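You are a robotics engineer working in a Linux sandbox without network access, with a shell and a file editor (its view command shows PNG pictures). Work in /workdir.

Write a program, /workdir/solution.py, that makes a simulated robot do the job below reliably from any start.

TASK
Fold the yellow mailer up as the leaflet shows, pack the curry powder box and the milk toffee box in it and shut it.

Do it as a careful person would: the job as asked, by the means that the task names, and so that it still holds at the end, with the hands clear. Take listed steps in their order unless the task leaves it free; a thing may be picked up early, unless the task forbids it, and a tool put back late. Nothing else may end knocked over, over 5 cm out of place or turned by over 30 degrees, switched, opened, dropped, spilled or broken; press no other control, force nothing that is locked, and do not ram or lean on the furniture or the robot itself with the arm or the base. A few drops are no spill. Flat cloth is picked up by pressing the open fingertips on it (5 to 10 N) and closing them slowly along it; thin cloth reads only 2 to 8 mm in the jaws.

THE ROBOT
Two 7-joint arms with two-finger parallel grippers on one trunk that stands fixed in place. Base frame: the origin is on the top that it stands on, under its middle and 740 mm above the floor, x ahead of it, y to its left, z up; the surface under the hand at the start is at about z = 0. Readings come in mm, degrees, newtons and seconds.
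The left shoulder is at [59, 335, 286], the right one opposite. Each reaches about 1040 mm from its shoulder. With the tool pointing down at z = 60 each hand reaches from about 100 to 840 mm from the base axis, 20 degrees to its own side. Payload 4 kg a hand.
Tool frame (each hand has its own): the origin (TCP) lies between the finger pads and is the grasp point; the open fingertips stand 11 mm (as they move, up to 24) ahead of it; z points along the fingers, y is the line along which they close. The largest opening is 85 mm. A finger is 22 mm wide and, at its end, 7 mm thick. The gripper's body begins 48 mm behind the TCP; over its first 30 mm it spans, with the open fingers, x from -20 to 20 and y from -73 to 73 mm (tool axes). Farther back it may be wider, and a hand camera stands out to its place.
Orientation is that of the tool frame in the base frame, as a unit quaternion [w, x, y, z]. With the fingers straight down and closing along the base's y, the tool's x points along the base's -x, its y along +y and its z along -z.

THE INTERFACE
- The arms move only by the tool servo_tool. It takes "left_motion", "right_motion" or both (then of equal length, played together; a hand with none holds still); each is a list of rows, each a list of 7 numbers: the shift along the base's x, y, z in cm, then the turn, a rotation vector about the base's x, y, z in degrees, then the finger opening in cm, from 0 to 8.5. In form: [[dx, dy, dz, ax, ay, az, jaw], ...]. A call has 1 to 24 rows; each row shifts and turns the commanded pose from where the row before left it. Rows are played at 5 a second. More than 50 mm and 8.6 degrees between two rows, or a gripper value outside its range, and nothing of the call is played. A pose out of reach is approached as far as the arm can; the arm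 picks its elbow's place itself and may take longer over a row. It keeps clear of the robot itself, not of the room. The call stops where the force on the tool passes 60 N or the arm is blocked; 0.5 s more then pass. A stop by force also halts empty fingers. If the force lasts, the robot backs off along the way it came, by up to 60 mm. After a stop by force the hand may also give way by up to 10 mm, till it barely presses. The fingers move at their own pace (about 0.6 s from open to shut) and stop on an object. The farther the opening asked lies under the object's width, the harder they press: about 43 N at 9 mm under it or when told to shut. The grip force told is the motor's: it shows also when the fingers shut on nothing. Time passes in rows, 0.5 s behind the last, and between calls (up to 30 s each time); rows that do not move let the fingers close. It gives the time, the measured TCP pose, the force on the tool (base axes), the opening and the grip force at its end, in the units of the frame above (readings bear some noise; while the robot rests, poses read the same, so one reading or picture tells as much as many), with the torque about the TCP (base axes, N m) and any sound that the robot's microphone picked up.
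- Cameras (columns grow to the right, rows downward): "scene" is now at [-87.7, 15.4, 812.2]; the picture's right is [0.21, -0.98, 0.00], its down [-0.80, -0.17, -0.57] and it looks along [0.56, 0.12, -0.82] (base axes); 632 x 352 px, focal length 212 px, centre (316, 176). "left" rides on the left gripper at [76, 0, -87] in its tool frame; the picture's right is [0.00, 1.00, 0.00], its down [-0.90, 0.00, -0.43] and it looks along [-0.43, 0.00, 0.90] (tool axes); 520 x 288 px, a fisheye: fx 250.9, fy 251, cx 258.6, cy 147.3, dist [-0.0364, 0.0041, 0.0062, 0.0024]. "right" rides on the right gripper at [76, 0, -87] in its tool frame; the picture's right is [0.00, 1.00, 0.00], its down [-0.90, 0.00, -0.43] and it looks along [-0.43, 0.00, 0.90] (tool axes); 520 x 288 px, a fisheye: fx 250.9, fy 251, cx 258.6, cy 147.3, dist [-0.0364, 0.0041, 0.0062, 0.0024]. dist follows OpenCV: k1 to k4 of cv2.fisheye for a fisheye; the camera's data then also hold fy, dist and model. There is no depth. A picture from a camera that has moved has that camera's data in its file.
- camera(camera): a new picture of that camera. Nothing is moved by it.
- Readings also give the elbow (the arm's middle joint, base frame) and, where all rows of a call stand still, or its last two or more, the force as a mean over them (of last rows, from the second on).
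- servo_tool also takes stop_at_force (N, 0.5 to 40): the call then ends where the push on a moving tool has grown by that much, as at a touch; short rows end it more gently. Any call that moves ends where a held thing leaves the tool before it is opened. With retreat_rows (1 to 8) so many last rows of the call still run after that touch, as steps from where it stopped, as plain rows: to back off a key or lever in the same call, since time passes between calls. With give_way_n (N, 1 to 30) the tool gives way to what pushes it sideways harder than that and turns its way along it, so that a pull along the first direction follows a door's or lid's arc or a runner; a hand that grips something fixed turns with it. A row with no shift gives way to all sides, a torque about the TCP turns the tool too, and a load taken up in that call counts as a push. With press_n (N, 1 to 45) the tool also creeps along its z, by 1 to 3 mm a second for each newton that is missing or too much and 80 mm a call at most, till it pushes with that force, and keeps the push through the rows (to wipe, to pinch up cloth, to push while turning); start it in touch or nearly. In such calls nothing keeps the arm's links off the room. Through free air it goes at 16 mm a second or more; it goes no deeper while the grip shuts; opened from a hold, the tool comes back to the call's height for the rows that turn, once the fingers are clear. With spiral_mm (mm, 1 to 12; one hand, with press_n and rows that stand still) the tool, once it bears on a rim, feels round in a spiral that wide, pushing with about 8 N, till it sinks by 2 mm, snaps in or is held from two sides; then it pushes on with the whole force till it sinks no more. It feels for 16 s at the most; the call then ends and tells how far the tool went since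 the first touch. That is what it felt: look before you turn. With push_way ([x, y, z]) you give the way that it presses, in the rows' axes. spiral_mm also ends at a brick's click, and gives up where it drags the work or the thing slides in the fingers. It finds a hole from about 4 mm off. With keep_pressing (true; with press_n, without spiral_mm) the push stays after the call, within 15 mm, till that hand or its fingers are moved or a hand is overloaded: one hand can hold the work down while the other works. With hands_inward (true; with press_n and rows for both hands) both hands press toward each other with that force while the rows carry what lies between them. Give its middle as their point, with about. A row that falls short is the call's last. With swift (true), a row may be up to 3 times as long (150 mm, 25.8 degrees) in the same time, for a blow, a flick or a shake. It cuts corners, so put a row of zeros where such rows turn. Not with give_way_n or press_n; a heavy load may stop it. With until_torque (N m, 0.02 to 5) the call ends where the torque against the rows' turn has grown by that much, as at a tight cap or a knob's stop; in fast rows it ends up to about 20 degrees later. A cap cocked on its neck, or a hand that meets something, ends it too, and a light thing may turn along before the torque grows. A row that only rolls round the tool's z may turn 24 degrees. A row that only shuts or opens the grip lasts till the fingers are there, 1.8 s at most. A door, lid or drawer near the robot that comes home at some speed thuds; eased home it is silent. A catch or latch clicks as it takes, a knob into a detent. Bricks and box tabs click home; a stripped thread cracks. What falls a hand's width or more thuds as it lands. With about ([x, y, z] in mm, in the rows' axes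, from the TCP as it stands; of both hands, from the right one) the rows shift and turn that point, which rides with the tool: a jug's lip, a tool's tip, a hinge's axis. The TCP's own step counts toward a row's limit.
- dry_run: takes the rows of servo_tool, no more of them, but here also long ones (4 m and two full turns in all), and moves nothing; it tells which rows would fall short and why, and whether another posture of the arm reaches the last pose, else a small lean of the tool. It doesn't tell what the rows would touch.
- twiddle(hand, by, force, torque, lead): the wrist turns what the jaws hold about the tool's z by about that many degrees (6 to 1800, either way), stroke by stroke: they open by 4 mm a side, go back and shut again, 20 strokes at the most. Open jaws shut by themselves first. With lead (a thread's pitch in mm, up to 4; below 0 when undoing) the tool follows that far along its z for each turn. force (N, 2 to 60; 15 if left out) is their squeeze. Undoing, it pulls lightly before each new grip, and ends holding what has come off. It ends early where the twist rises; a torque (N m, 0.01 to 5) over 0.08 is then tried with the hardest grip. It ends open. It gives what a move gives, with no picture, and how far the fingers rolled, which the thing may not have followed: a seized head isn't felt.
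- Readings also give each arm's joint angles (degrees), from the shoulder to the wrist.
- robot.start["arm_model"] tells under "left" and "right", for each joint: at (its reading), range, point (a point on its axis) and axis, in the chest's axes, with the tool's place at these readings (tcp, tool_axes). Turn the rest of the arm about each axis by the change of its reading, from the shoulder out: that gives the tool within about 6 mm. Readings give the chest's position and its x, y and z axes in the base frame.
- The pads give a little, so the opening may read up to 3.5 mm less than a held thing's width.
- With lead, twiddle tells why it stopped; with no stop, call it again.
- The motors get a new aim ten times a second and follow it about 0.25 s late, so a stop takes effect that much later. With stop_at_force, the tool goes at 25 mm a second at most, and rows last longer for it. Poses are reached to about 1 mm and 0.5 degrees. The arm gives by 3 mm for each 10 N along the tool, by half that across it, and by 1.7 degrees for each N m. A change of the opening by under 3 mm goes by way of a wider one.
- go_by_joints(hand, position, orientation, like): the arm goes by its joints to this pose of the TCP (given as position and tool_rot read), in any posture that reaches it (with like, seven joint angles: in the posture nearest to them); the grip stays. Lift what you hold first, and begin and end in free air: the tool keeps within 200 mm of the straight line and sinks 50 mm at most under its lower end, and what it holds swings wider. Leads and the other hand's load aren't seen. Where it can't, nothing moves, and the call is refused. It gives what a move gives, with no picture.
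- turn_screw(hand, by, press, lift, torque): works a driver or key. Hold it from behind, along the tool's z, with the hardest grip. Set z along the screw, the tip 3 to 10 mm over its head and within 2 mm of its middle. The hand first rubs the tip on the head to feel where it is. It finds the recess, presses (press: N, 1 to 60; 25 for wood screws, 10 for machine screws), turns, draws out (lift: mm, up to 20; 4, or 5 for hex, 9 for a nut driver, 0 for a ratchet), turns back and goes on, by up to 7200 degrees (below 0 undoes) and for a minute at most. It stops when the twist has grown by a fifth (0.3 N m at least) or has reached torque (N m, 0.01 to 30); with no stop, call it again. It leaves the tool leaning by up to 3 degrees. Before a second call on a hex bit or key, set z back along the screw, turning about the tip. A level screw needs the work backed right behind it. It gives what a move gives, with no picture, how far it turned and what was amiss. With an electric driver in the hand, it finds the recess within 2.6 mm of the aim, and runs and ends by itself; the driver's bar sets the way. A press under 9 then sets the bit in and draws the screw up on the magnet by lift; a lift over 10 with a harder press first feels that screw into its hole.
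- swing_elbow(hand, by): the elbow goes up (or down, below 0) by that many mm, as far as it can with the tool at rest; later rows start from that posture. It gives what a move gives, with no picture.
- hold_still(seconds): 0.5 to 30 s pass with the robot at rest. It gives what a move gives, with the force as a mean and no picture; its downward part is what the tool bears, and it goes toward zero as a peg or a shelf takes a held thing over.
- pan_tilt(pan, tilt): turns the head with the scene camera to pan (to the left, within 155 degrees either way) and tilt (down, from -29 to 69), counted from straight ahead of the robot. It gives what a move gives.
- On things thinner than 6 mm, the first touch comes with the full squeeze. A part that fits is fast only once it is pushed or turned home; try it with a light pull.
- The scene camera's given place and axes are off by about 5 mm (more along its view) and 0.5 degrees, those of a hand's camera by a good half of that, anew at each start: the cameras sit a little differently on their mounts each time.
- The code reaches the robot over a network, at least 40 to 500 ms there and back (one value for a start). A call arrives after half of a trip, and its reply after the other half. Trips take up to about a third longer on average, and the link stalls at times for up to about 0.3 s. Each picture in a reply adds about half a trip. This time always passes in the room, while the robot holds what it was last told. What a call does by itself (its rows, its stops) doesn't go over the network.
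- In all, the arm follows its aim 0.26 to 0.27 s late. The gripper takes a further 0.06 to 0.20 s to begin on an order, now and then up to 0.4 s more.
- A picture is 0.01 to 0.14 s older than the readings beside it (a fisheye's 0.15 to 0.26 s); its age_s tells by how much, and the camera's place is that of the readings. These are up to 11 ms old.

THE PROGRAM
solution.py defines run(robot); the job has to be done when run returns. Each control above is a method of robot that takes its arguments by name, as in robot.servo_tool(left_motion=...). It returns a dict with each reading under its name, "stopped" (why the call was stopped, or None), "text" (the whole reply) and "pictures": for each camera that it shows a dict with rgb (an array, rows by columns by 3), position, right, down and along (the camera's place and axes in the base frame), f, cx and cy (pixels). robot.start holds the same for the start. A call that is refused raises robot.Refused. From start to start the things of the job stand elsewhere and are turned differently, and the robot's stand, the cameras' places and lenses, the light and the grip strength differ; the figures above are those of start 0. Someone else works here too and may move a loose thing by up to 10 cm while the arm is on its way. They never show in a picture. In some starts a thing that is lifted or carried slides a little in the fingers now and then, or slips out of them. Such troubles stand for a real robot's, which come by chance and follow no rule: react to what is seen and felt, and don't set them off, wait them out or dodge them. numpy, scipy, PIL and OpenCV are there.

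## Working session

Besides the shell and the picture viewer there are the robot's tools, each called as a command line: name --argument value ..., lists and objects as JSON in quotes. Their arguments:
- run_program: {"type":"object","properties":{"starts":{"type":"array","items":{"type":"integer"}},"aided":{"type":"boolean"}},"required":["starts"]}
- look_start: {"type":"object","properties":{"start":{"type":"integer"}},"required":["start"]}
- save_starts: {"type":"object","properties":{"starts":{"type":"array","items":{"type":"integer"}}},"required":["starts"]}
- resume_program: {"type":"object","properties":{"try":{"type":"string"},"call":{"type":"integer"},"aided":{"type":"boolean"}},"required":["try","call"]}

Start 0 reads:
time: 0.0
left_position: [379.7, 543.1, 342.6]
left_tool_rot: [0.0, 0.0, 1.0, 0.0]
left_ft_force: [-0.4, -0.4, 0.4]
left_ft_torque: [0.02, 0.01, 0.0]
left_opening: 85.4
left_grip_force: 0.0
left_joint angles: [-11.6, 10.2, 27.3, 89.5, -4.7, 81.4, -140.7]
left_elbow: [132.1, 352.6, 698.3]
right_position: [519.9, -449.7, 319.5]
right_tool_rot: [0.001, 0.0, 1.0, 0.0]
right_ft_force: [0.6, 0.7, -1.2]
right_ft_torque: [-0.01, 0.01, -0.02]
right_opening: 85.3
right_grip_force: 0.1
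right_joint angles: [20.5, 30.6, 61.0, 76.7, -26.5, 87.5, -142.1]
right_elbow: [267.3, -263.7, 646.1]
chest position: [0.1, 0.1, 285.7]
chest axes: [[1.0, -0.0004, 0.0], [0.0004, 1.0, 0.0], [0.0, 0.0, 1.0]]
head pan, tilt: [12.0, 55.2]
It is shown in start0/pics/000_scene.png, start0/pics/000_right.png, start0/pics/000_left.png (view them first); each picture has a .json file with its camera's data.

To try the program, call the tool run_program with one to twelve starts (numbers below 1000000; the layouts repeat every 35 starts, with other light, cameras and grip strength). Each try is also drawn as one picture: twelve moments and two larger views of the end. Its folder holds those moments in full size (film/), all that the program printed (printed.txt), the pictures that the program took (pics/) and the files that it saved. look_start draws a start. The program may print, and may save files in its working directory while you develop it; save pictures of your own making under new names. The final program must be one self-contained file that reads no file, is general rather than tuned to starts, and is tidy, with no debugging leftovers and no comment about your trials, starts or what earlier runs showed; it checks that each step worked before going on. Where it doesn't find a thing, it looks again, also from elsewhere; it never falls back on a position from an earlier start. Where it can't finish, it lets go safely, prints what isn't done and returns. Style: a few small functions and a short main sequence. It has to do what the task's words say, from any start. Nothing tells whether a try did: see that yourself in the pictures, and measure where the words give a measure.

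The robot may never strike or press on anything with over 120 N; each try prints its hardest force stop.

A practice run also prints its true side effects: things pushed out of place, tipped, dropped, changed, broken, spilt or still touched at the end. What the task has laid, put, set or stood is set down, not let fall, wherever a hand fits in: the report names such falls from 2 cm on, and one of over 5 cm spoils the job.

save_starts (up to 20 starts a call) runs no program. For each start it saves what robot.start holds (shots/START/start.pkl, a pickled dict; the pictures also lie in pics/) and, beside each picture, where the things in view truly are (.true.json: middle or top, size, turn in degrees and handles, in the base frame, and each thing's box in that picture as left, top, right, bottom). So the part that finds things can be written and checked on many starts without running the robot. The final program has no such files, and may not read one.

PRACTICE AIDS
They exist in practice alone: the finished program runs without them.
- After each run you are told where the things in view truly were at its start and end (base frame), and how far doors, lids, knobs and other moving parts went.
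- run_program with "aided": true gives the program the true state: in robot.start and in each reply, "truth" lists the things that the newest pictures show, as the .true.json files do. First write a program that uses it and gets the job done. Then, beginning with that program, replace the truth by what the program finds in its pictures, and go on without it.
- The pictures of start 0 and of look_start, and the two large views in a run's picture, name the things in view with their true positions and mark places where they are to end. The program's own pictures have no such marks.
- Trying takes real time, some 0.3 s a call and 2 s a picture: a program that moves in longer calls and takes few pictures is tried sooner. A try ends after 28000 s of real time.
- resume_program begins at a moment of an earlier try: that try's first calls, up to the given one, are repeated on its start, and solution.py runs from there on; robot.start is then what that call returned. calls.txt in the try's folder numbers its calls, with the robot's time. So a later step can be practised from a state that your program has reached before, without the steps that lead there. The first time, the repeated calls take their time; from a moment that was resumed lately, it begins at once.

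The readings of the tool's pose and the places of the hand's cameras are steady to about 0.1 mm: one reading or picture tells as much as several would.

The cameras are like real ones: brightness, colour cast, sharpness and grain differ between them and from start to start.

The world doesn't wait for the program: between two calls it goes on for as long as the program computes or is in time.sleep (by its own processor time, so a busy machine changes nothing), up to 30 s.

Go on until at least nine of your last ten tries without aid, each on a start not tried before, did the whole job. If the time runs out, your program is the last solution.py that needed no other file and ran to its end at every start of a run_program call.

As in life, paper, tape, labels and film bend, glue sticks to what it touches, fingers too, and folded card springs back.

```bash
cd /workdir; ls -laR . | head -50; cat start0/pics/*.json
```

```text
.:
total 16
drwxr-xr-x  4 agent agent 4096 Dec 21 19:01 .
drwxr-xr-x 22 root  root  4096 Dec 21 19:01 ..
drwxr-xr-x  2 agent agent 4096 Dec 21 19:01 pics
drwxr-xr-x  3 agent agent 4096 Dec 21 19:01 start0

./pics:
total 8
drwxr-xr-x 2 agent agent 4096 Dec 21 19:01 .
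drwxr-xr-x 4 agent agent 4096 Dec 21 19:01 ..

./start0:
total 12
drwxr-xr-x 3 agent agent 4096 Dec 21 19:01 .
drwxr-xr-x 4 agent agent 4096 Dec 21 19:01 ..
drwxr-xr-x 2 agent agent 4096 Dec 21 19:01 pics

./start0/pics:
total 716
drwxr-xr-x 2 agent agent   4096 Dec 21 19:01 .
drwxr-xr-x 3 agent agent   4096 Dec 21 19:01 ..
-rw-r--r-- 1 agent agent    268 Jan  1  1970 000_left.json
-rw-r--r-- 1 agent agent 193305 Jan  1  1970 000_left.png
-rw-r--r-- 1 agent agent    269 Jan  1  1970 000_right.json
-rw-r--r-- 1 agent agent 190965 Jan  1  1970 000_right.png
-rw-r--r-- 1 agent agent    194 Jan  1  1970 000_scene.json
-rw-r--r-- 1 agent agent 323000 Jan  1  1970 000_scene.png
{"position": [303.4, 544.6, 428.8], "right": [0.0017, 1.0, 0.0018], "down": [0.9029, -0.0024, 0.4299], "along": [0.4299, 0.0009, -0.9029], "f": 250.9, "cx": 258.6, "cy": 147.3, "fy": 251.0, "dist": [-0.0364, 0.0041, 0.0062, 0.0024], "model": "fisheye", "age_s": 0.224}{"position": [443.8, -449.3, 406.2], "right": [0.0007, 1.0, 0.0009], "down": [0.9024, -0.0011, 0.4308], "along": [0.4308, 0.0006, -0.9024], "f": 250.9, "cx": 258.6, "cy": 147.3, "fy": 251.0, "dist": [-0.0364, 0.0041, 0.0062, 0.0024], "model": "fisheye", "age_s": 0.199}{"position": [-87.7, 15.4, 812.2], "right": [0.2073, -0.9783, 0.0], "down": [-0.8037, -0.1703, -0.5701], "along": [0.5577, 0.1182, -0.8216], "f": 212.4, "cx": 316.0, "cy": 176.0, "age_s": 0.109}
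```

View /workdir/start0/pics/000_scene.png

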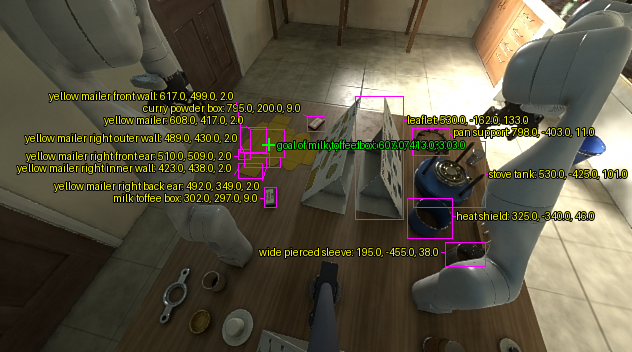

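View /workdir/start0/pics/000_right.png

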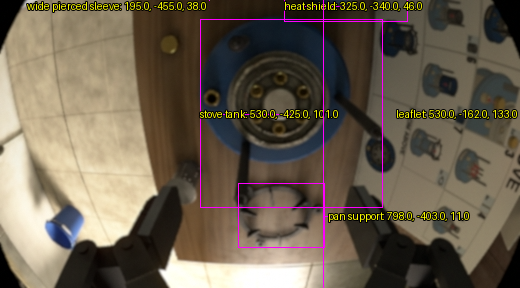

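View /workdir/start0/pics/000_left.png

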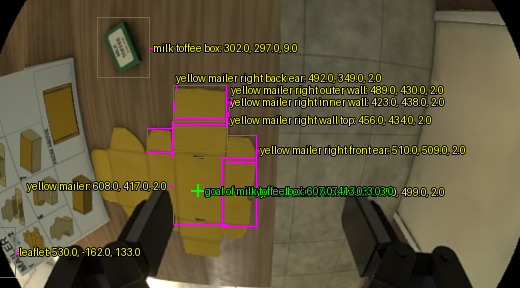

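save_starts --starts '[0,1,2,3,4,5,6,7,8,9,10,11,12,13,14,15,16,17,18,19]'

```text
shots/0: start.pkl, pics/000_scene.true.json, pics/000_right.true.json, pics/000_left.true.json
shots/1: start.pkl, pics/000_scene.true.json, pics/000_right.true.json, pics/000_left.true.json
shots/2: start.pkl, pics/000_scene.true.json, pics/000_right.true.json, pics/000_left.true.json
shots/3: start.pkl, pics/000_scene.true.json, pics/000_right.true.json, pics/000_left.true.json
shots/4: start.pkl, pics/000_scene.true.json, pics/000_right.true.json, pics/000_left.true.json
shots/5: start.pkl, pics/000_scene.true.json, pics/000_right.true.json, pics/000_left.true.json
shots/6: start.pkl, pics/000_scene.true.json, pics/000_right.true.json, pics/000_left.true.json
shots/7: start.pkl, pics/000_scene.true.json, pics/000_right.true.json, pics/000_left.true.json
shots/8: start.pkl, pics/000_scene.true.json, pics/000_right.true.json, pics/000_left.true.json
shots/9: start.pkl, pics/000_scene.true.json, pics/000_right.true.json, pics/000_left.true.json
shots/10: start.pkl, pics/000_scene.true.json, pics/000_right.true.json, pics/000_left.true.json
shots/11: start.pkl, pics/000_scene.true.json, pics/000_right.true.json, pics/000_left.true.json
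shots/12: start.pkl, pics/000_scene.true.json, pics/000_right.true.json, pics/000_left.true.json
shots/13: start.pkl, pics/000_scene.true.json, pics/000_right.true.json, pics/000_left.true.json
start 14: the simulator could not run this start; take another
shots/15: start.pkl, pics/000_scene.true.json, pics/000_right.true.json, pics/000_left.true.json
shots/16: start.pkl, pics/000_scene.true.json, pics/000_right.true.json, pics/000_left.true.json
shots/17: start.pkl, pics/000_scene.true.json, pics/000_right.true.json, pics/000_left.true.json
shots/18: start.pkl, pics/000_scene.true.json, pics/000_right.true.json, pics/000_left.true.json
shots/19: start.pkl, pics/000_scene.true.json, pics/000_right.true.json, pics/000_left.true.json
```

```bash
cd /workdir; nproc; free -g; python3 -c "import cv2, numpy, scipy, PIL; print(cv2.__version__, numpy.__version__, scipy.__version__, PIL.__version__)"; python3 --version; pip list 2>/dev/null | head -50
```

```text
2
               total        used        free      shared  buff/cache   available
Mem:               3           0           3           0           0           3
Swap:              0           0           0
4.12.0 2.3.5 1.16.1 12.3.0
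Python 3.13.15
```

save_starts --starts '[20,21,22,23,24,25,26,27,28,29,30,31,32,33,34,49]'

```text
start 20: the simulator could not run this start; take another
shots/21: start.pkl, pics/000_scene.true.json, pics/000_right.true.json, pics/000_left.true.json
shots/22: start.pkl, pics/000_scene.true.json, pics/000_right.true.json, pics/000_left.true.json
shots/23: start.pkl, pics/000_scene.true.json, pics/000_right.true.json, pics/000_left.true.json
shots/24: start.pkl, pics/000_scene.true.json, pics/000_right.true.json, pics/000_left.true.json
shots/25: start.pkl, pics/000_scene.true.json, pics/000_right.true.json, pics/000_left.true.json
shots/26: start.pkl, pics/000_scene.true.json, pics/000_right.true.json, pics/000_left.true.json
shots/27: start.pkl, pics/000_scene.true.json, pics/000_right.true.json, pics/000_left.true.json
shots/28: start.pkl, pics/000_scene.true.json, pics/000_right.true.json, pics/000_left.true.json
shots/29: start.pkl, pics/000_scene.true.json, pics/000_right.true.json, pics/000_left.true.json
shots/30: start.pkl, pics/000_scene.true.json, pics/000_right.true.json, pics/000_left.true.json
shots/31: start.pkl, pics/000_scene.true.json, pics/000_right.true.json, pics/000_left.true.json
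shots/32: start.pkl, pics/000_scene.true.json, pics/000_right.true.json, pics/000_left.true.json
shots/33: start.pkl, pics/000_scene.true.json, pics/000_right.true.json, pics/000_left.true.json
shots/34: start.pkl, pics/000_scene.true.json, pics/000_right.true.json, pics/000_left.true.json
shots/49: start.pkl, pics/000_scene.true.json, pics/000_right.true.json, pics/000_left.true.json
```

```bash
cd /workdir; ls -R shots/0; for c in scene left right; do echo $c; cat shots/0/pics/000_$c.true.json; echo; done; python3 -c "
import pickle
d=pickle.load(open('shots/0/start.pkl','rb'))
for k,v in d.items():
    if k=='pictures':
        for c,p in v.items(): print(c,{a:(b if a!='rgb' else b.shape) for a,b in p.items()})
    else: print(k,':',v)
"
```

```text
shots/0:
pics
start.pkl

shots/0/pics:
000_left.json
000_left.png
000_left.true.json
000_right.json
000_right.png
000_right.true.json
000_scene.json
000_scene.png
000_scene.true.json
scene
{"time_s": 0.0, "things": [{"name": "yellow mailer", "centre": [608.0, 417.0, 2.0], "size": [176.0, 103.0, 3.0], "yaw": 174.0, "tilt": 0, "foot_top_z": [0.0, 3.0], "box": [250, 129, 284, 157]}, {"name": "curry powder box", "centre": [795.0, 200.0, 9.0], "size": [92.0, 54.0, 18.0], "yaw": -25.0, "tilt": 0, "foot_top_z": [0.0, 18.0], "box": [307, 116, 325, 131]}, {"name": "yellow mailer inside", "top": [607.0, 413.0, 3.0], "size": [132.0, 76.0], "yaw": 174.0}, {"name": "milk toffee box", "centre": [302.0, 297.0, 9.0], "size": [84.0, 48.0, 17.0], "yaw": -159.0, "tilt": 0, "foot_top_z": [0.0, 17.0], "box": [264, 187, 276, 207]}, {"name": "stove tank", "centre": [530.0, -425.0, 101.0], "size": [226.0, 226.0, 202.0], "yaw": 0.0, "tilt": 0, "foot_top_z": [0.0, 202.0], "box": [413, 141, 485, 207]}, {"name": "heat shield", "centre": [325.0, -340.0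, 46.0], "size": [126.0, 126.0, 92.0], "yaw": 0.0, "tilt": 0, "foot_top_z": [0.0, 92.0], "box": [407, 198, 452, 238]}, {"name": "yellow mailer right inner wall", "centre": [423.0, 438.0, 2.0], "handles": [[401.0, 440.0, 2.0]], "moves": "turns", "axis": [0.11, 0.99, 0.0], "pivot": [452.0, 434.0, 2.0], "now": 0.0, "shut_open": [90.0, 0.0], "box": [238, 163, 262, 178]}, {"name": "yellow mailer right wall top", "centre": [456.0, 434.0, 2.0], "moves": "turns", "axis": [0.11, 0.99, 0.0], "pivot": [459.0, 434.0, 2.0], "now": 0.0, "shut_open": [90.0, 0.0]}, {"name": "yellow mailer right front ear", "centre": [510.0, 509.0, 2.0], "handles": [[492.0, 507.0, 2.0]], "moves": "turns", "axis": [0.11, 0.99, 0.0], "pivot": [532.0, 509.0, 2.0], "now": -0.0, "shut_open": [90.0, 0.0], "box": [238, 149, 250, 159]}, {"name": "leaflet", "centre": [530.0, -162.0, 133.0], "size": [420.0, 193.0, 265.0], "yaw": 0.0, "tilt": 0, "foot_top_z": [0.0, 265.0], "box": [355, 96, 403, 219]}, {"name": "yellow mailer right outer wall", "centre": [489.0, 430.0, 2.0], "moves": "turns", "axis": [0.11, 0.99, 0.0], "pivot": [520.0, 427.0, 2.0], "now": -0.0, "shut_open": [90.0, 0.0], "box": [244, 153, 269, 167]}, {"name": "yellow mailer right back ear", "centre": [492.0, 349.0, 2.0], "handles": [[476.0, 355.0, 2.0]], "moves": "turns", "axis": [0.11, 0.99, 0.0], "pivot": [514.0, 344.0, 2.0], "now": -0.0, "shut_open": [90.0, 0.0], "box": [266, 157, 280, 167]}, {"name": "yellow mailer front wall", "centre": [617.0, 499.0, 2.0], "moves": "turns", "axis": [0.99, -0.11, 0.0], "pivot": [613.0, 469.0, 2.0], "now": 0.0, "shut_open": [90.0, 0.0], "box": [240, 127, 266, 152]}, {"name": "pan support", "centre": [798.0, -403.0, 11.0], "size": [182.0, 181.0, 22.0], "yaw": 10.0, "tilt": 0, "foot_top_z": [0.0, 22.0], "box": [412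, 128, 449, 155]}, {"name": "wide pierced sleeve", "centre": [195.0, -455.0, 38.0], "size": [96.0, 96.0, 76.0], "yaw": 0.0, "tilt": 0, "foot_top_z": [0.0, 76.0], "box": [445, 242, 485, 266]}]}
left
{"time_s": 0.0, "things": [{"name": "yellow mailer", "centre": [608.0, 417.0, 2.0], "size": [176.0, 103.0, 3.0], "yaw": 174.0, "tilt": 0, "foot_top_z": [0.0, 3.0], "box": [173, 151, 227, 224]}, {"name": "curry powder box", "centre": [795.0, 200.0, 9.0], "size": [92.0, 54.0, 18.0], "yaw": -25.0, "tilt": 0, "foot_top_z": [0.0, 18.0]}, {"name": "yellow mailer inside", "top": [607.0, 413.0, 3.0], "size": [132.0, 76.0], "yaw": 174.0}, {"name": "milk toffee box", "centre": [302.0, 297.0, 9.0], "size": [84.0, 48.0, 17.0], "yaw": -159.0, "tilt": 0, "foot_top_z": [0.0, 17.0], "box": [97, 17, 149, 77]}, {"name": "stove tank", "centre": [530.0, -425.0, 101.0], "size": [226.0, 226.0, 202.0], "yaw": 0.0, "tilt": 0, "foot_top_z": [0.0, 202.0]}, {"name": "heat shield", "centre": [325.0, -340.0, 46.0], "size": [126.0, 126.0, 92.0], "yaw": 0.0, "tilt": 0, "foot_top_z": [0.0, 92.0]}, {"name": "yellow mailer right inner wall", "centre": [423.0, 438.0, 2.0], "handles": [[401.0, 440.0, 2.0]], "moves": "turns", "axis": [0.11, 0.99, 0.0], "pivot": [452.0, 434.0, 2.0], "now": 0.0, "shut_open": [90.0, 0.0], "box": [173, 85, 226, 124]}, {"name": "yellow mailer right wall top", "centre": [456.0, 434.0, 2.0], "moves": "turns", "axis": [0.11, 0.99, 0.0], "pivot": [459.0, 434.0, 2.0], "now": 0.0, "shut_open": [90.0, 0.0], "box": [173, 118, 226, 127]}, {"name": "yellow mailer right front ear", "centre": [510.0, 509.0, 2.0], "handles": [[492.0, 507.0, 2.0]], "moves": "turns", "axis": [0.11, 0.99, 0.0], "pivot": [532.0, 509.0, 2.0], "now": -0.0, "shut_open": [90.0, 0.0], "box": [227, 135, 256, 162]}, {"name":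 "leaflet", "centre": [530.0, -162.0, 133.0], "size": [420.0, 193.0, 265.0], "yaw": 0.0, "tilt": 0, "foot_top_z": [0.0, 265.0], "box": [-13, 227, 15, 277]}, {"name": "yellow mailer right outer wall", "centre": [489.0, 430.0, 2.0], "moves": "turns", "axis": [0.11, 0.99, 0.0], "pivot": [520.0, 427.0, 2.0], "now": -0.0, "shut_open": [90.0, 0.0], "box": [172, 121, 227, 157]}, {"name": "yellow mailer right back ear", "centre": [492.0, 349.0, 2.0], "handles": [[476.0, 355.0, 2.0]], "moves": "turns", "axis": [0.11, 0.99, 0.0], "pivot": [514.0, 344.0, 2.0], "now": -0.0, "shut_open": [90.0, 0.0], "box": [147, 128, 172, 152]}, {"name": "yellow mailer front wall", "centre": [617.0, 499.0, 2.0], "moves": "turns", "axis": [0.99, -0.11, 0.0], "pivot": [613.0, 469.0, 2.0], "now": 0.0, "shut_open": [90.0, 0.0], "box": [222, 158, 256, 226]}, {"name": "pan support", "centre": [798.0, -403.0, 11.0], "size": [182.0, 181.0, 22.0], "yaw": 10.0, "tilt": 0, "foot_top_z": [0.0, 22.0]}, {"name": "wide pierced sleeve", "centre": [195.0, -455.0, 38.0], "size": [96.0, 96.0, 76.0], "yaw": 0.0, "tilt": 0, "foot_top_z": [0.0, 76.0]}]}
right
{"time_s": 0.0, "things": [{"name": "yellow mailer", "centre": [608.0, 417.0, 2.0], "size": [176.0, 103.0, 3.0], "yaw": 174.0, "tilt": 0, "foot_top_z": [0.0, 3.0]}, {"name": "curry powder box", "centre": [795.0, 200.0, 9.0], "size": [92.0, 54.0, 18.0], "yaw": -25.0, "tilt": 0, "foot_top_z": [0.0, 18.0]}, {"name": "yellow mailer inside", "top": [607.0, 413.0, 3.0], "size": [132.0, 76.0], "yaw": 174.0}, {"name": "milk toffee box", "centre": [302.0, 297.0, 9.0], "size": [84.0, 48.0, 17.0], "yaw": -159.0, "tilt": 0, "foot_top_z": [0.0, 17.0]}, {"name": "stove tank", "centre": [530.0, -425.0, 101.0], "size": [226.0, 226.0, 202.0], "yaw": 0.0, "tilt": 0, "foot_top_z": [0.0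, 202.0], "box": [200, 19, 382, 207]}, {"name": "heat shield", "centre": [325.0, -340.0, 46.0], "size": [126.0, 126.0, 92.0], "yaw": 0.0, "tilt": 0, "foot_top_z": [0.0, 92.0], "box": [284, -89, 407, 21]}, {"name": "yellow mailer right inner wall", "centre": [423.0, 438.0, 2.0], "handles": [[401.0, 440.0, 2.0]], "moves": "turns", "axis": [0.11, 0.99, 0.0], "pivot": [452.0, 434.0, 2.0], "now": 0.0, "shut_open": [90.0, 0.0]}, {"name": "yellow mailer right wall top", "centre": [456.0, 434.0, 2.0], "moves": "turns", "axis": [0.11, 0.99, 0.0], "pivot": [459.0, 434.0, 2.0], "now": 0.0, "shut_open": [90.0, 0.0]}, {"name": "yellow mailer right front ear", "centre": [510.0, 509.0, 2.0], "handles": [[492.0, 507.0, 2.0]], "moves": "turns", "axis": [0.11, 0.99, 0.0], "pivot": [532.0, 509.0, 2.0], "now": -0.0, "shut_open": [90.0, 0.0]}, {"name": "leaflet", "centre": [530.0, -162.0, 133.0], "size": [420.0, 193.0, 265.0], "yaw": 0.0, "tilt": 0, "foot_top_z": [0.0, 265.0], "box": [323, -85, 526, 309]}, {"name": "yellow mailer right outer wall", "centre": [489.0, 430.0, 2.0], "moves": "turns", "axis": [0.11, 0.99, 0.0], "pivot": [520.0, 427.0, 2.0], "now": -0.0, "shut_open": [90.0, 0.0]}, {"name": "yellow mailer right back ear", "centre": [492.0, 349.0, 2.0], "handles": [[476.0, 355.0, 2.0]], "moves": "turns", "axis": [0.11, 0.99, 0.0], "pivot": [514.0, 344.0, 2.0], "now": -0.0, "shut_open": [90.0, 0.0]}, {"name": "yellow mailer front wall", "centre": [617.0, 499.0, 2.0], "moves": "turns", "axis": [0.99, -0.11, 0.0], "pivot": [613.0, 469.0, 2.0], "now": 0.0, "shut_open": [90.0, 0.0]}, {"name": "pan support", "centre": [798.0, -403.0, 11.0], "size": [182.0, 181.0, 22.0], "yaw": 10.0, "tilt": 0, "foot_top_z": [0.0, 22.0], "box": [238, 183, 324, 247]}, {"name": "wide pierced sleeve", "centre":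 [195.0, -455.0, 38.0], "size": [96.0, 96.0, 76.0], "yaw": 0.0, "tilt": 0, "foot_top_z": [0.0, 76.0], "box": [213, -131, 301, -74]}]}
stopped : None
text : time: 0.0
left_position: [379.7, 543.1, 342.6]
left_tool_rot: [0.0, 0.0, 1.0, 0.0]
left_ft_force: [-0.4, -0.4, 0.4]
left_ft_torque: [0.02, 0.01, 0.0]
left_opening: 85.4
left_grip_force: 0.0
left_joint angles: [-11.6, 10.2, 27.3, 89.5, -4.7, 81.4, -140.7]
left_elbow: [132.1, 352.6, 698.3]
right_position: [519.9, -449.7, 319.5]
right_tool_rot: [0.001, 0.0, 1.0, 0.0]
right_ft_force: [0.6, 0.7, -1.2]
right_ft_torque: [-0.01, 0.01, -0.02]
right_opening: 85.3
right_grip_force: 0.1
right_joint angles: [20.5, 30.6, 61.0, 76.7, -26.5, 87.5, -142.1]
right_elbow: [267.3, -263.7, 646.1]
chest position: [0.1, 0.1, 285.7]
chest axes: [[1.0, -0.0004, 0.0], [0.0004, 1.0, 0.0], [0.0, 0.0, 1.0]]
head pan, tilt: [12.0, 55.2]
time : 0.0
left_position : [379.7, 543.1, 342.6]
left_tool_rot : [0.0, 0.0, 1.0, 0.0]
left_ft_force : [-0.4, -0.4, 0.4]
left_ft_torque : [0.02, 0.01, 0.0]
left_opening : 85.4
left_grip_force : 0.0
left_joint angles : [-11.6, 10.2, 27.3, 89.5, -4.7, 81.4, -140.7]
left_elbow : [132.1, 352.6, 698.3]
right_position : [519.9, -449.7, 319.5]
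right_tool_rot : [0.001, 0.0, 1.0, 0.0]
right_ft_force : [0.6, 0.7, -1.2]
right_ft_torque : [-0.01, 0.01, -0.02]
right_opening : 85.3
right_grip_force : 0.1
right_joint angles : [20.5, 30.6, 61.0, 76.7, -26.5, 87.5, -142.1]
right_elbow : [267.3, -263.7, 646.1]
chest position : [0.1, 0.1, 285.7]
chest axes : [[1.0, -0.0004, 0.0], [0.0004, 1.0, 0.0], [0.0, 0.0, 1.0]]
head pan, tilt : [12.0, 55.2]
scene {'position': array([-87.7,  15.4, 812.2]), 'right': array([ 0.2073, -0.9783,  0.    ]), 'down': array([-0.8037, -0.1703, -0.5701]), 'along': array([ 0.5577,  0.1182, -0.8216]), 'f': 212.4, 'cx': 316.0, 'cy': 176.0, 'age_s': 0.109, 'rgb': (352, 632, 3)}
right {'position': array([ 443.8, -449.3,  406.2]), 'right': array([7.e-04, 1.e+00, 9.e-04]), 'down': array([ 0.9024, -0.0011,  0.4308]), 'along': array([ 4.308e-01,  6.000e-04, -9.024e-01]), 'f': 250.9, 'cx': 258.6, 'cy': 147.3, 'fy': 251.0, 'dist': array([-0.0364,  0.0041,  0.0062,  0.0024]), 'model': 'fisheye', 'age_s': 0.199, 'rgb': (288, 520, 3)}
left {'position': array([303.4, 544.6, 428.8]), 'right': array([0.0017, 1.    , 0.0018]), 'down': array([ 0.9029, -0.0024,  0.4299]), 'along': array([ 4.299e-01,  9.000e-04, -9.029e-01]), 'f': 250.9, 'cx': 258.6, 'cy': 147.3, 'fy': 251.0, 'dist': array([-0.0364,  0.0041,  0.0062,  0.0024]), 'model': 'fisheye', 'age_s': 0.224, 'rgb': (288, 520, 3)}
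arm_model : {'left': {'at': [-11.62, 10.22, 27.35, 89.49, -4.73, 81.43, -140.68], 'range': [[-175.0, 175.0], [-126.0, 126.0], [-175.0, 175.0], [2.0, 145.0], [-175.0, 175.0], [-117.0, 117.0], [-175.0, 175.0]], 'point': [[60.0, 330.0, -128.3], [58.9, 335.3, 0.0], [94.2, 349.0, 207.1], [134.7, 351.6, 413.6], [298.2, 477.2, 382.0], [379.4, 543.4, 366.3], [379.5, 543.3, 198.8]], 'axis': [[0.0, 0.0, -1.0], [-0.2014, 0.9795, 0.0], [0.1738, 0.0358, 0.9841], [-0.6218, 0.779, 0.0815], [0.7652, 0.6264, -0.1489], [-0.6334, 0.7738, -0.0001], [0.0001, 0.0, -1.0]], 'slides': [False, False, False, False, False, False, False], 'tcp': [379.5, 543.3, 56.8], 'tool_axes': [[-1.0, 0.0003, -0.0001], [0.0003, 1.0, 0.0], [0.0001, 0.0, -1.0]]}, 'right': {'at': [20.53, 30.62, 61.01, 76.67, -26.48, 87.53, -142.08], 'range': [[-175.0, 175.0], [-126.0, 126.0], [-175.0, 175.0], [2.0, 145.0], [-175.0, 175.0], [-117.0, 117.0], [-175.0, 175.0]], 'point': [[60.0, -330.0, -128.3], [61.9, -335.0, 0.0], [164.5, -303.4, 181.1], [268.2, -261.3, 359.3], [436.0, -384.6, 347.7], [519.6, -449.4, 343.3], [519.9, -449.4, 175.8]], 'axis': [[0.0, 0.0, 1.0], [-0.3507, 0.9365, 0.0], [-0.477, -0.1786, -0.8606], [0.5349, 0.7179, -0.4455], [-0.7886, 0.6135, 0.0418], [0.6141, 0.7892, 0.0], [-0.0011, 0.0008, 1.0]], 'slides': [False, False, False, False, False, False, False], 'tcp': [520.1, -449.5, 33.8], 'tool_axes': [[-1.0, -0.0006, -0.0011], [-0.0006, 1.0, -0.0008], [0.0011, -0.0008, -1.0]]}}
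```

```bash
cd /workdir; python3 -c "
import json,glob,pickle
for s in sorted(int(p.split('/')[1]) for p in glob.glob('shots/*')):
    T={}
    for c in ['scene','left','right']:
        for t in json.load(open(f'shots/{s}/pics/000_{c}.true.json'))['things']: T[t['name']]=t
    d=pickle.load(open(f'shots/{s}/start.pkl','rb'))
    print(s, d['left_position'], d['right_position'], d['head pan, tilt'], d['chest position'])
    for n,t in T.items():
        if 'moves' in t: continue
        print('     ',n,t.get('centre',t.get('top')),t.get('size'),t.get('yaw'))
"
```

```text
0 [379.7, 543.1, 342.6] [519.9, -449.7, 319.5] [12.0, 55.2] [0.1, 0.1, 285.7]
      yellow mailer [608.0, 417.0, 2.0] [176.0, 103.0, 3.0] 174.0
      curry powder box [795.0, 200.0, 9.0] [92.0, 54.0, 18.0] -25.0
      yellow mailer inside [607.0, 413.0, 3.0] [132.0, 76.0] 174.0
      milk toffee box [302.0, 297.0, 9.0] [84.0, 48.0, 17.0] -159.0
      stove tank [530.0, -425.0, 101.0] [226.0, 226.0, 202.0] 0.0
      heat shield [325.0, -340.0, 46.0] [126.0, 126.0, 92.0] 0.0
      leaflet [530.0, -162.0, 133.0] [420.0, 193.0, 265.0] 0.0
      pan support [798.0, -403.0, 11.0] [182.0, 181.0, 22.0] 10.0
      wide pierced sleeve [195.0, -455.0, 38.0] [96.0, 96.0, 76.0] 0.0
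1 [459.4, 290.9, 259.9] [372.3, -53.6, 326.5] [10.7, 67.6] [0.0, -0.0, 285.7]
      yellow mailer [209.0, 39.0, 2.0] [176.0, 103.0, 3.0] 96.0
      curry powder box [188.0, -357.0, 9.0] [92.0, 54.0, 18.0] 165.0
      yellow mailer inside [205.0, 38.0, 3.0] [132.0, 76.0] 96.0
      milk toffee box [214.0, 454.0, 9.0] [84.0, 48.0, 17.0] 40.0
2 [367.8, 507.7, 323.5] [371.9, 54.5, 277.6] [33.6, 47.8] [0.0, 0.0, 285.8]
      yellow mailer [494.0, 417.0, 2.0] [176.0, 103.0, 3.0] 62.0
      curry powder box [858.0, 375.0, 9.0] [92.0, 54.0, 18.0] 176.0
      yellow mailer inside [490.0, 419.0, 3.0] [132.0, 76.0] 62.0
      milk toffee box [304.0, 313.0, 9.0] [84.0, 48.0, 17.0] -95.0
      leaflet [530.0, -162.0, 133.0] [420.0, 193.0, 265.0] 0.0
3 [455.2, 599.3, 266.5] [369.2, 71.8, 341.4] [14.8, 45.5] [-0.1, -0.0, 285.9]
      yellow mailer [537.0, 423.0, 2.0] [176.0, 103.0, 3.0] -175.0
      curry powder box [851.0, 400.0, 9.0] [92.0, 54.0, 18.0] -31.0
      yellow mailer inside [538.0, 419.0, 3.0] [132.0, 76.0] -175.0
      milk toffee box [282.0, 203.0, 9.0] [84.0, 48.0, 17.0] -18.0
      leaflet [530.0, -162.0, 133.0] [420.0, 193.0, 265.0] 0.0
4 [420.0, 624.2, 265.0] [375.6, 17.4, 295.6] [43.6, 51.4] [0.0, 0.1, 286.0]
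      yellow mailer [536.0, 469.0, 2.0] [176.0, 103.0, 3.0] -149.0
      curry powder box [910.0, 434.0, 9.0] [92.0, 54.0, 18.0] 114.0
      yellow mailer inside [538.0, 466.0, 3.0] [132.0, 76.0] -149.0
      milk toffee box [228.0, 349.0, 9.0] [84.0, 48.0, 17.0] 129.0
      leaflet [530.0, -162.0, 133.0] [420.0, 193.0, 265.0] 0.0
5 [482.8, 499.0, 280.0] [374.2, 39.1, 297.6] [50.1, 48.9] [0.1, 0.1, 285.9]
      yellow mailer [491.0, 438.0, 2.0] [176.0, 103.0, 3.0] -176.0
      curry powder box [904.0, 441.0, 9.0] [92.0, 54.0, 18.0] -110.0
      yellow mailer inside [492.0, 434.0, 3.0] [132.0, 76.0] -176.0
      milk toffee box [230.0, 393.0, 9.0] [84.0, 48.0, 17.0] 71.0
      leaflet [530.0, 46.0, 133.0] [420.0, 193.0, 265.0] 180.0
6 [422.9, 597.5, 317.8] [375.9, 16.5, 296.5] [50.5, 60.9] [-0.1, 0.1, 285.7]
      yellow mailer [557.0, 417.0, 2.0] [176.0, 103.0, 3.0] -163.0
      curry powder box [828.0, 441.0, 9.0] [92.0, 54.0, 18.0] 41.0
      yellow mailer inside [558.0, 413.0, 3.0] [132.0, 76.0] -163.0
      milk toffee box [316.0, 311.0, 9.0] [84.0, 48.0, 17.0] -67.0
      leaflet [530.0, -162.0, 133.0] [420.0, 193.0, 265.0] 0.0
7 [425.5, 620.5, 320.4] [373.6, 43.1, 334.3] [27.1, 49.4] [0.0, 0.0, 285.9]
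      yellow mailer [468.0, 426.0, 2.0] [176.0, 103.0, 3.0] -179.0
      curry powder box [834.0, 400.0, 9.0] [92.0, 54.0, 18.0] -84.0
      yellow mailer inside [469.0, 422.0, 3.0] [132.0, 76.0] -179.0
      milk toffee box [274.0, 319.0, 9.0] [84.0, 48.0, 17.0] -6.0
      leaflet [530.0, -162.0, 133.0] [420.0, 193.0, 265.0] 0.0
8 [383.9, 495.8, 308.0] [372.3, 54.9, 298.9] [25.6, 51.8] [0.2, 0.0, 285.8]
      yellow mailer [489.0, 398.0, 2.0] [176.0, 103.0, 3.0] -146.0
      curry powder box [817.0, 449.0, 9.0] [92.0, 54.0, 18.0] 73.0
      yellow mailer inside [491.0, 394.0, 3.0] [132.0, 76.0] -146.0
      milk toffee box [258.0, 362.0, 9.0] [84.0, 48.0, 17.0] -55.0
      leaflet [530.0, -162.0, 133.0] [420.0, 193.0, 265.0] 0.0
9 [450.4, 533.1, 257.9] [374.0, 41.1, 328.4] [12.6, 59.6] [-0.1, -0.1, 285.7]
      yellow mailer [605.0, 432.0, 2.0] [176.0, 103.0, 3.0] -138.0
      curry powder box [882.0, 366.0, 9.0] [92.0, 54.0, 18.0] -32.0
      yellow mailer inside [607.0, 429.0, 3.0] [132.0, 76.0] -138.0
      milk toffee box [199.0, 357.0, 9.0] [84.0, 48.0, 17.0] -169.0
      leaflet [530.0, -162.0, 133.0] [420.0, 193.0, 265.0] 0.0
10 [426.0, 620.3, 325.0] [450.5, 90.5, 278.9] [5.3, 54.0] [0.0, -0.0, 286.0]
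      yellow mailer [502.0, 420.0, 2.0] [176.0, 103.0, 3.0] -175.0
      curry powder box [901.0, 486.0, 9.0] [92.0, 54.0, 18.0] 138.0
      yellow mailer inside [502.0, 417.0, 3.0] [132.0, 76.0] -175.0
      milk toffee box [261.0, 271.0, 9.0] [84.0, 48.0, 17.0] 94.0
      leaflet [530.0, -162.0, 133.0] [420.0, 193.0, 265.0] 0.0
11 [511.6, 552.7, 260.3] [375.9, 15.5, 325.8] [35.4, 50.7] [0.2, 0.1, 285.7]
      yellow mailer [519.0, 473.0, 2.0] [176.0, 103.0, 3.0] -171.0
      curry powder box [830.0, 377.0, 9.0] [92.0, 54.0, 18.0] 27.0
      yellow mailer inside [520.0, 469.0, 3.0] [132.0, 76.0] -171.0
      milk toffee box [328.0, 256.0, 9.0] [84.0, 48.0, 17.0] -27.0
      leaflet [530.0, 46.0, 133.0] [420.0, 193.0, 265.0] -180.0
12 [415.7, 465.9, 304.7] [374.2, 38.8, 336.7] [51.9, 56.3] [-0.0, -0.0, 285.8]
      yellow mailer [466.0, 427.0, 2.0] [176.0, 103.0, 3.0] -174.0
      curry powder box [843.0, 416.0, 9.0] [92.0, 54.0, 18.0] 21.0
      yellow mailer inside [466.0, 423.0, 3.0] [132.0, 76.0] -174.0
      milk toffee box [213.0, 219.0, 9.0] [84.0, 48.0, 17.0] -95.0
      leaflet [530.0, 46.0, 133.0] [420.0, 193.0, 265.0] 180.0
13 [494.5, 342.6, 319.4] [455.6, -62.6, 275.4] [12.5, 59.7] [-0.1, 0.0, 285.7]
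      yellow mailer [208.0, 60.0, 2.0] [176.0, 103.0, 3.0] 88.0
      curry powder box [192.0, -253.0, 9.0] [92.0, 54.0, 18.0] 26.0
      yellow mailer inside [204.0, 60.0, 3.0] [132.0, 76.0] 88.0
      milk toffee box [4.0, 233.0, 9.0] [84.0, 48.0, 17.0] -176.0
15 [372.6, -51.0, 256.4] [398.8, -595.9, 341.5] [-6.0, 71.4] [-0.1, -0.0, 285.7]
      yellow mailer [92.0, -134.0, 2.0] [176.0, 103.0, 3.0] -90.0
      curry powder box [230.0, 150.0, 9.0] [92.0, 54.0, 18.0] -115.0
      yellow mailer inside [96.0, -134.0, 3.0] [132.0, 76.0] -90.0
      milk toffee box [201.0, -301.0, 9.0] [84.0, 48.0, 17.0] -126.0
      leaflet [661.0, -70.0, 133.0] [420.0, 193.0, 265.0] 90.0
      dough roll [255.0, -750.0, 32.0] [44.0, 44.0, 52.0] -90.0
16 [409.5, 429.7, 314.8] [370.8, 63.1, 326.8] [40.8, 44.8] [-0.0, 0.0, 285.8]
      yellow mailer [516.0, 400.0, 2.0] [176.0, 103.0, 3.0] 145.0
      curry powder box [832.0, 425.0, 9.0] [92.0, 54.0, 18.0] 157.0
      yellow mailer inside [514.0, 397.0, 3.0] [132.0, 76.0] 145.0
      milk toffee box [233.0, 448.0, 9.0] [84.0, 48.0, 17.0] 138.0
      leaflet [530.0, -162.0, 133.0] [420.0, 193.0, 265.0] 0.0
17 [62.5, 676.5, 311.4] [370.4, 66.1, 262.2] [40.4, 61.7] [0.1, -0.1, 285.7]
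      yellow mailer [533.0, 414.0, 2.0] [176.0, 103.0, 3.0] 169.0
      curry powder box [836.0, 290.0, 9.0] [92.0, 54.0, 18.0] 56.0
      yellow mailer inside [532.0, 410.0, 3.0] [132.0, 76.0] 169.0
      milk toffee box [200.0, 463.0, 9.0] [84.0, 48.0, 17.0] -125.0
      leaflet [530.0, -162.0, 133.0] [420.0, 193.0, 265.0] 0.0
      ring cradle [-110.0, 480.0, 7.0] [159.0, 72.0, 14.0] -176.0
      steel barrel [-50.0, 360.0, 35.0] [52.0, 52.0, 70.0] 180.0
18 [564.9, 467.6, 244.1] [374.1, -39.9, 326.6] [-3.2, 64.4] [0.0, -0.2, 285.9]
      yellow mailer [178.0, 22.0, 2.0] [176.0, 103.0, 3.0] 64.0
      curry powder box [-2.0, -220.0, 9.0] [92.0, 54.0, 18.0] -34.0
      yellow mailer inside [174.0, 23.0, 3.0] [132.0, 76.0] 64.0
      milk toffee box [243.0, 423.0, 9.0] [84.0, 48.0, 17.0] -20.0
19 [420.4, 465.3, 287.3] [374.8, 33.2, 307.8] [-9.9, 68.8] [0.1, -0.1, 285.8]
      yellow mailer [83.0, 163.0, 2.0] [176.0, 103.0, 3.0] -78.0
      curry powder box [285.0, 420.0, 9.0] [92.0, 54.0, 18.0] -114.0
      yellow mailer inside [87.0, 163.0, 3.0] [132.0, 76.0] -78.0
      milk toffee box [49.0, -218.0, 9.0] [84.0, 48.0, 17.0] 113.0
      leaflet [661.0, 130.0, 133.0] [420.0, 193.0, 265.0] 90.0
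21 [431.7, 454.8, 318.5] [374.6, 34.7, 328.8] [37.3, 59.1] [-0.1, 0.0, 285.7]
      yellow mailer [482.0, 437.0, 2.0] [176.0, 103.0, 3.0] 162.0
      curry powder box [862.0, 284.0, 9.0] [92.0, 54.0, 18.0] 114.0
      yellow mailer inside [481.0, 433.0, 3.0] [132.0, 76.0] 162.0
      milk toffee box [229.0, 295.0, 9.0] [84.0, 48.0, 17.0] -20.0
      leaflet [530.0, -162.0, 133.0] [420.0, 193.0, 265.0] 0.0
22 [368.4, 463.4, 325.0] [375.5, 23.4, 336.0] [20.8, 52.3] [0.0, -0.1, 285.8]
      yellow mailer [504.0, 444.0, 2.0] [176.0, 103.0, 3.0] -170.0
      curry powder box [847.0, 288.0, 9.0] [92.0, 54.0, 18.0] 12.0
      yellow mailer inside [504.0, 440.0, 3.0] [132.0, 76.0] -170.0
      milk toffee box [271.0, 282.0, 9.0] [84.0, 48.0, 17.0] -29.0
      leaflet [530.0, -162.0, 133.0] [420.0, 193.0, 265.0] 0.0
23 [543.2, -16.1, 321.0] [467.0, -453.5, 259.2] [-11.9, 62.4] [-0.2, 0.2, 285.7]
      yellow mailer [197.0, -58.0, 2.0] [176.0, 103.0, 3.0] 111.0
      curry powder box [234.0, -411.0, 9.0] [92.0, 54.0, 18.0] -158.0
      yellow mailer inside [193.0, -59.0, 3.0] [132.0, 76.0] 111.0
      milk toffee box [59.0, 191.0, 9.0] [84.0, 48.0, 17.0] -74.0
24 [493.8, 322.6, 264.5] [457.3, -48.4, 257.4] [-8.1, 64.1] [-0.1, 0.0, 285.8]
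      yellow mailer [183.0, 21.0, 2.0] [176.0, 103.0, 3.0] 95.0
      curry powder box [-1.0, -167.0, 9.0] [92.0, 54.0, 18.0] 172.0
      yellow mailer inside [179.0, 20.0, 3.0] [132.0, 76.0] 95.0
      milk toffee box [161.0, 282.0, 9.0] [84.0, 48.0, 17.0] -178.0
25 [423.5, 437.5, 291.8] [376.2, 2.2, 269.6] [45.5, 58.3] [0.0, -0.1, 285.9]
      yellow mailer [536.0, 473.0, 2.0] [176.0, 103.0, 3.0] 155.0
      curry powder box [804.0, 441.0, 9.0] [92.0, 54.0, 18.0] -89.0
      yellow mailer inside [535.0, 470.0, 3.0] [132.0, 76.0] 155.0
      milk toffee box [228.0, 382.0, 9.0] [84.0, 48.0, 17.0] 88.0
      leaflet [530.0, -162.0, 133.0] [420.0, 193.0, 265.0] 0.0
26 [406.9, 520.5, 297.7] [376.2, 0.4, 334.4] [35.1, 58.1] [0.2, -0.2, 285.7]
      yellow mailer [491.0, 462.0, 2.0] [176.0, 103.0, 3.0] 165.0
      curry powder box [838.0, 321.0, 9.0] [92.0, 54.0, 18.0] 10.0
      yellow mailer inside [490.0, 458.0, 3.0] [132.0, 76.0] 165.0
      milk toffee box [262.0, 289.0, 9.0] [84.0, 48.0, 17.0] 15.0
      leaflet [530.0, -162.0, 133.0] [420.0, 193.0, 265.0] 0.0
27 [409.8, 474.6, 289.2] [375.3, 18.9, 239.5] [28.0, 48.4] [0.2, 0.1, 285.9]
      yellow mailer [536.0, 416.0, 2.0] [176.0, 103.0, 3.0] -155.0
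      curry powder box [852.0, 371.0, 9.0] [92.0, 54.0, 18.0] -123.0
      yellow mailer inside [538.0, 412.0, 3.0] [132.0, 76.0] -155.0
      milk toffee box [248.0, 328.0, 9.0] [84.0, 48.0, 17.0] 29.0
      leaflet [530.0, -162.0, 133.0] [420.0, 193.0, 265.0] 0.0
28 [388.9, 491.7, 333.8] [376.2, 13.7, 330.9] [25.6, 53.1] [0.1, 0.0, 285.7]
      yellow mailer [491.0, 494.0, 2.0] [176.0, 103.0, 3.0] 171.0
      curry powder box [776.0, 373.0, 9.0] [92.0, 54.0, 18.0] -61.0
      yellow mailer inside [490.0, 490.0, 3.0] [132.0, 76.0] 171.0
      milk toffee box [208.0, 316.0, 9.0] [84.0, 48.0, 17.0] 99.0
      leaflet [624.0, 58.0, 133.0] [420.0, 193.0, 265.0] 179.0
29 [452.6, 601.2, 267.7] [373.9, 43.8, 329.8] [21.1, 52.9] [0.1, -0.1, 285.9]
      yellow mailer [594.0, 440.0, 2.0] [176.0, 103.0, 3.0] 177.0
      curry powder box [875.0, 454.0, 9.0] [92.0, 54.0, 18.0] 45.0
      yellow mailer inside [593.0, 436.0, 3.0] [132.0, 76.0] 177.0
      milk toffee box [263.0, 281.0, 9.0] [84.0, 48.0, 17.0] -146.0
      leaflet [530.0, -162.0, 133.0] [420.0, 193.0, 265.0] 0.0
30 [525.2, 545.7, 242.3] [369.5, 70.1, 302.6] [42.1, 57.9] [0.1, 0.1, 285.8]
      yellow mailer [562.0, 458.0, 2.0] [176.0, 103.0, 3.0] -148.0
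      curry powder box [813.0, 455.0, 9.0] [92.0, 54.0, 18.0] 122.0
      yellow mailer inside [564.0, 454.0, 3.0] [132.0, 76.0] -148.0
      milk toffee box [242.0, 350.0, 9.0] [84.0, 48.0, 17.0] -144.0
      leaflet [530.0, 46.0, 133.0] [420.0, 193.0, 265.0] 180.0
31 [403.1, 480.4, 318.9] [373.9, 43.7, 342.8] [25.2, 52.3] [-0.1, -0.2, 285.8]
      yellow mailer [587.0, 476.0, 2.0] [176.0, 103.0, 3.0] -170.0
      curry powder box [886.0, 273.0, 9.0] [92.0, 54.0, 18.0] 13.0
      yellow mailer inside [588.0, 472.0, 3.0] [132.0, 76.0] -170.0
      milk toffee box [200.0, 439.0, 9.0] [84.0, 48.0, 17.0] 46.0
      leaflet [530.0, -162.0, 133.0] [420.0, 193.0, 265.0] 0.0
32 [453.8, -75.3, 341.5] [383.9, -555.6, 335.1] [-24.0, 68.8] [-0.1, 0.1, 285.8]
      yellow mailer [184.0, -144.0, 2.0] [176.0, 103.0, 3.0] 74.0
      curry powder box [259.0, -370.0, 9.0] [92.0, 54.0, 18.0] -33.0
      yellow mailer inside [180.0, -143.0, 3.0] [132.0, 76.0] 74.0
      milk toffee box [20.0, 140.0, 9.0] [84.0, 48.0, 17.0] -16.0
33 [435.2, 148.7, 275.0] [439.2, -137.4, 317.3] [3.4, 64.4] [-0.1, 0.1, 285.7]
      yellow mailer [164.0, 2.0, 2.0] [176.0, 103.0, 3.0] 114.0
      curry powder box [173.0, 344.0, 9.0] [92.0, 54.0, 18.0] 18.0
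      yellow mailer inside [160.0, 0.0, 3.0] [132.0, 76.0] 114.0
      milk toffee box [192.0, -334.0, 9.0] [84.0, 48.0, 17.0] 81.0
      leaflet [661.0, 30.0, 133.0] [420.0, 193.0, 265.0] 90.0
34 [398.3, 484.3, 327.1] [372.4, 53.0, 280.8] [29.3, 51.9] [0.2, 0.0, 285.6]
      yellow mailer [585.0, 411.0, 2.0] [176.0, 103.0, 3.0] -151.0
      curry powder box [883.0, 298.0, 9.0] [92.0, 54.0, 18.0] -59.0
      yellow mailer inside [587.0, 407.0, 3.0] [132.0, 76.0] -151.0
      milk toffee box [244.0, 332.0, 9.0] [84.0, 48.0, 17.0] -16.0
      leaflet [530.0, -162.0, 133.0] [420.0, 193.0, 265.0] 0.0
49 [461.6, 632.3, 251.4] [455.7, 62.3, 249.2] [18.1, 52.1] [0.0, 0.0, 285.6]
      yellow mailer [511.0, 444.0, 2.0] [176.0, 103.0, 3.0] 177.0
      curry powder box [892.0, 246.0, 9.0] [92.0, 54.0, 18.0] 40.0
      yellow mailer inside [511.0, 440.0, 3.0] [132.0, 76.0] 177.0
      milk toffee box [222.0, 335.0, 9.0] [84.0, 48.0, 17.0] -136.0
      leaflet [530.0, -161.0, 133.0] [420.0, 193.0, 265.0] 0.0
```

```bash
cd /workdir; mkdir -p v; cat > mont.py <<'E'
import sys,cv2,numpy as np
def mont(files,cols,out,scale=1.0,labels=None):
    ims=[cv2.imread(f) if isinstance(f,str) else f for f in files]
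    ims=[cv2.resize(i,None,fx=scale,fy=scale,interpolation=cv2.INTER_CUBIC if scale>1 else cv2.INTER_AREA) for i in ims]
    h=max(i.shape[0] for i in ims);w=max(i.shape[1] for i in ims)
    rows=(len(ims)+cols-1)//cols
    M=np.zeros((rows*h,cols*w,3),np.uint8)
    for k,i in enumerate(ims):
        r,c=divmod(k,cols);M[r*h:r*h+i.shape[0],c*w:c*w+i.shape[1]]=i
        if labels: cv2.putText(M,str(labels[k]),(c*w+4,r*h+16),0,0.55,(0,255,255),1,cv2.LINE_AA)
    cv2.imwrite(out,M)
if __name__=='__main__':
    fs=sys.argv[4:]
    mont(fs,int(sys.argv[2]),sys.argv[1],float(sys.argv[3]),[f.split('/')[-1][:-4] for f in fs])
E
python3 -c "
from mont import *
S=[0,1,2,13,15,18,19,23,28]
mont([f'shots/{s}/pics/000_scene.png' for s in S],3,'v/a.png',1.0,S)
"
```

```text
(no output)
```

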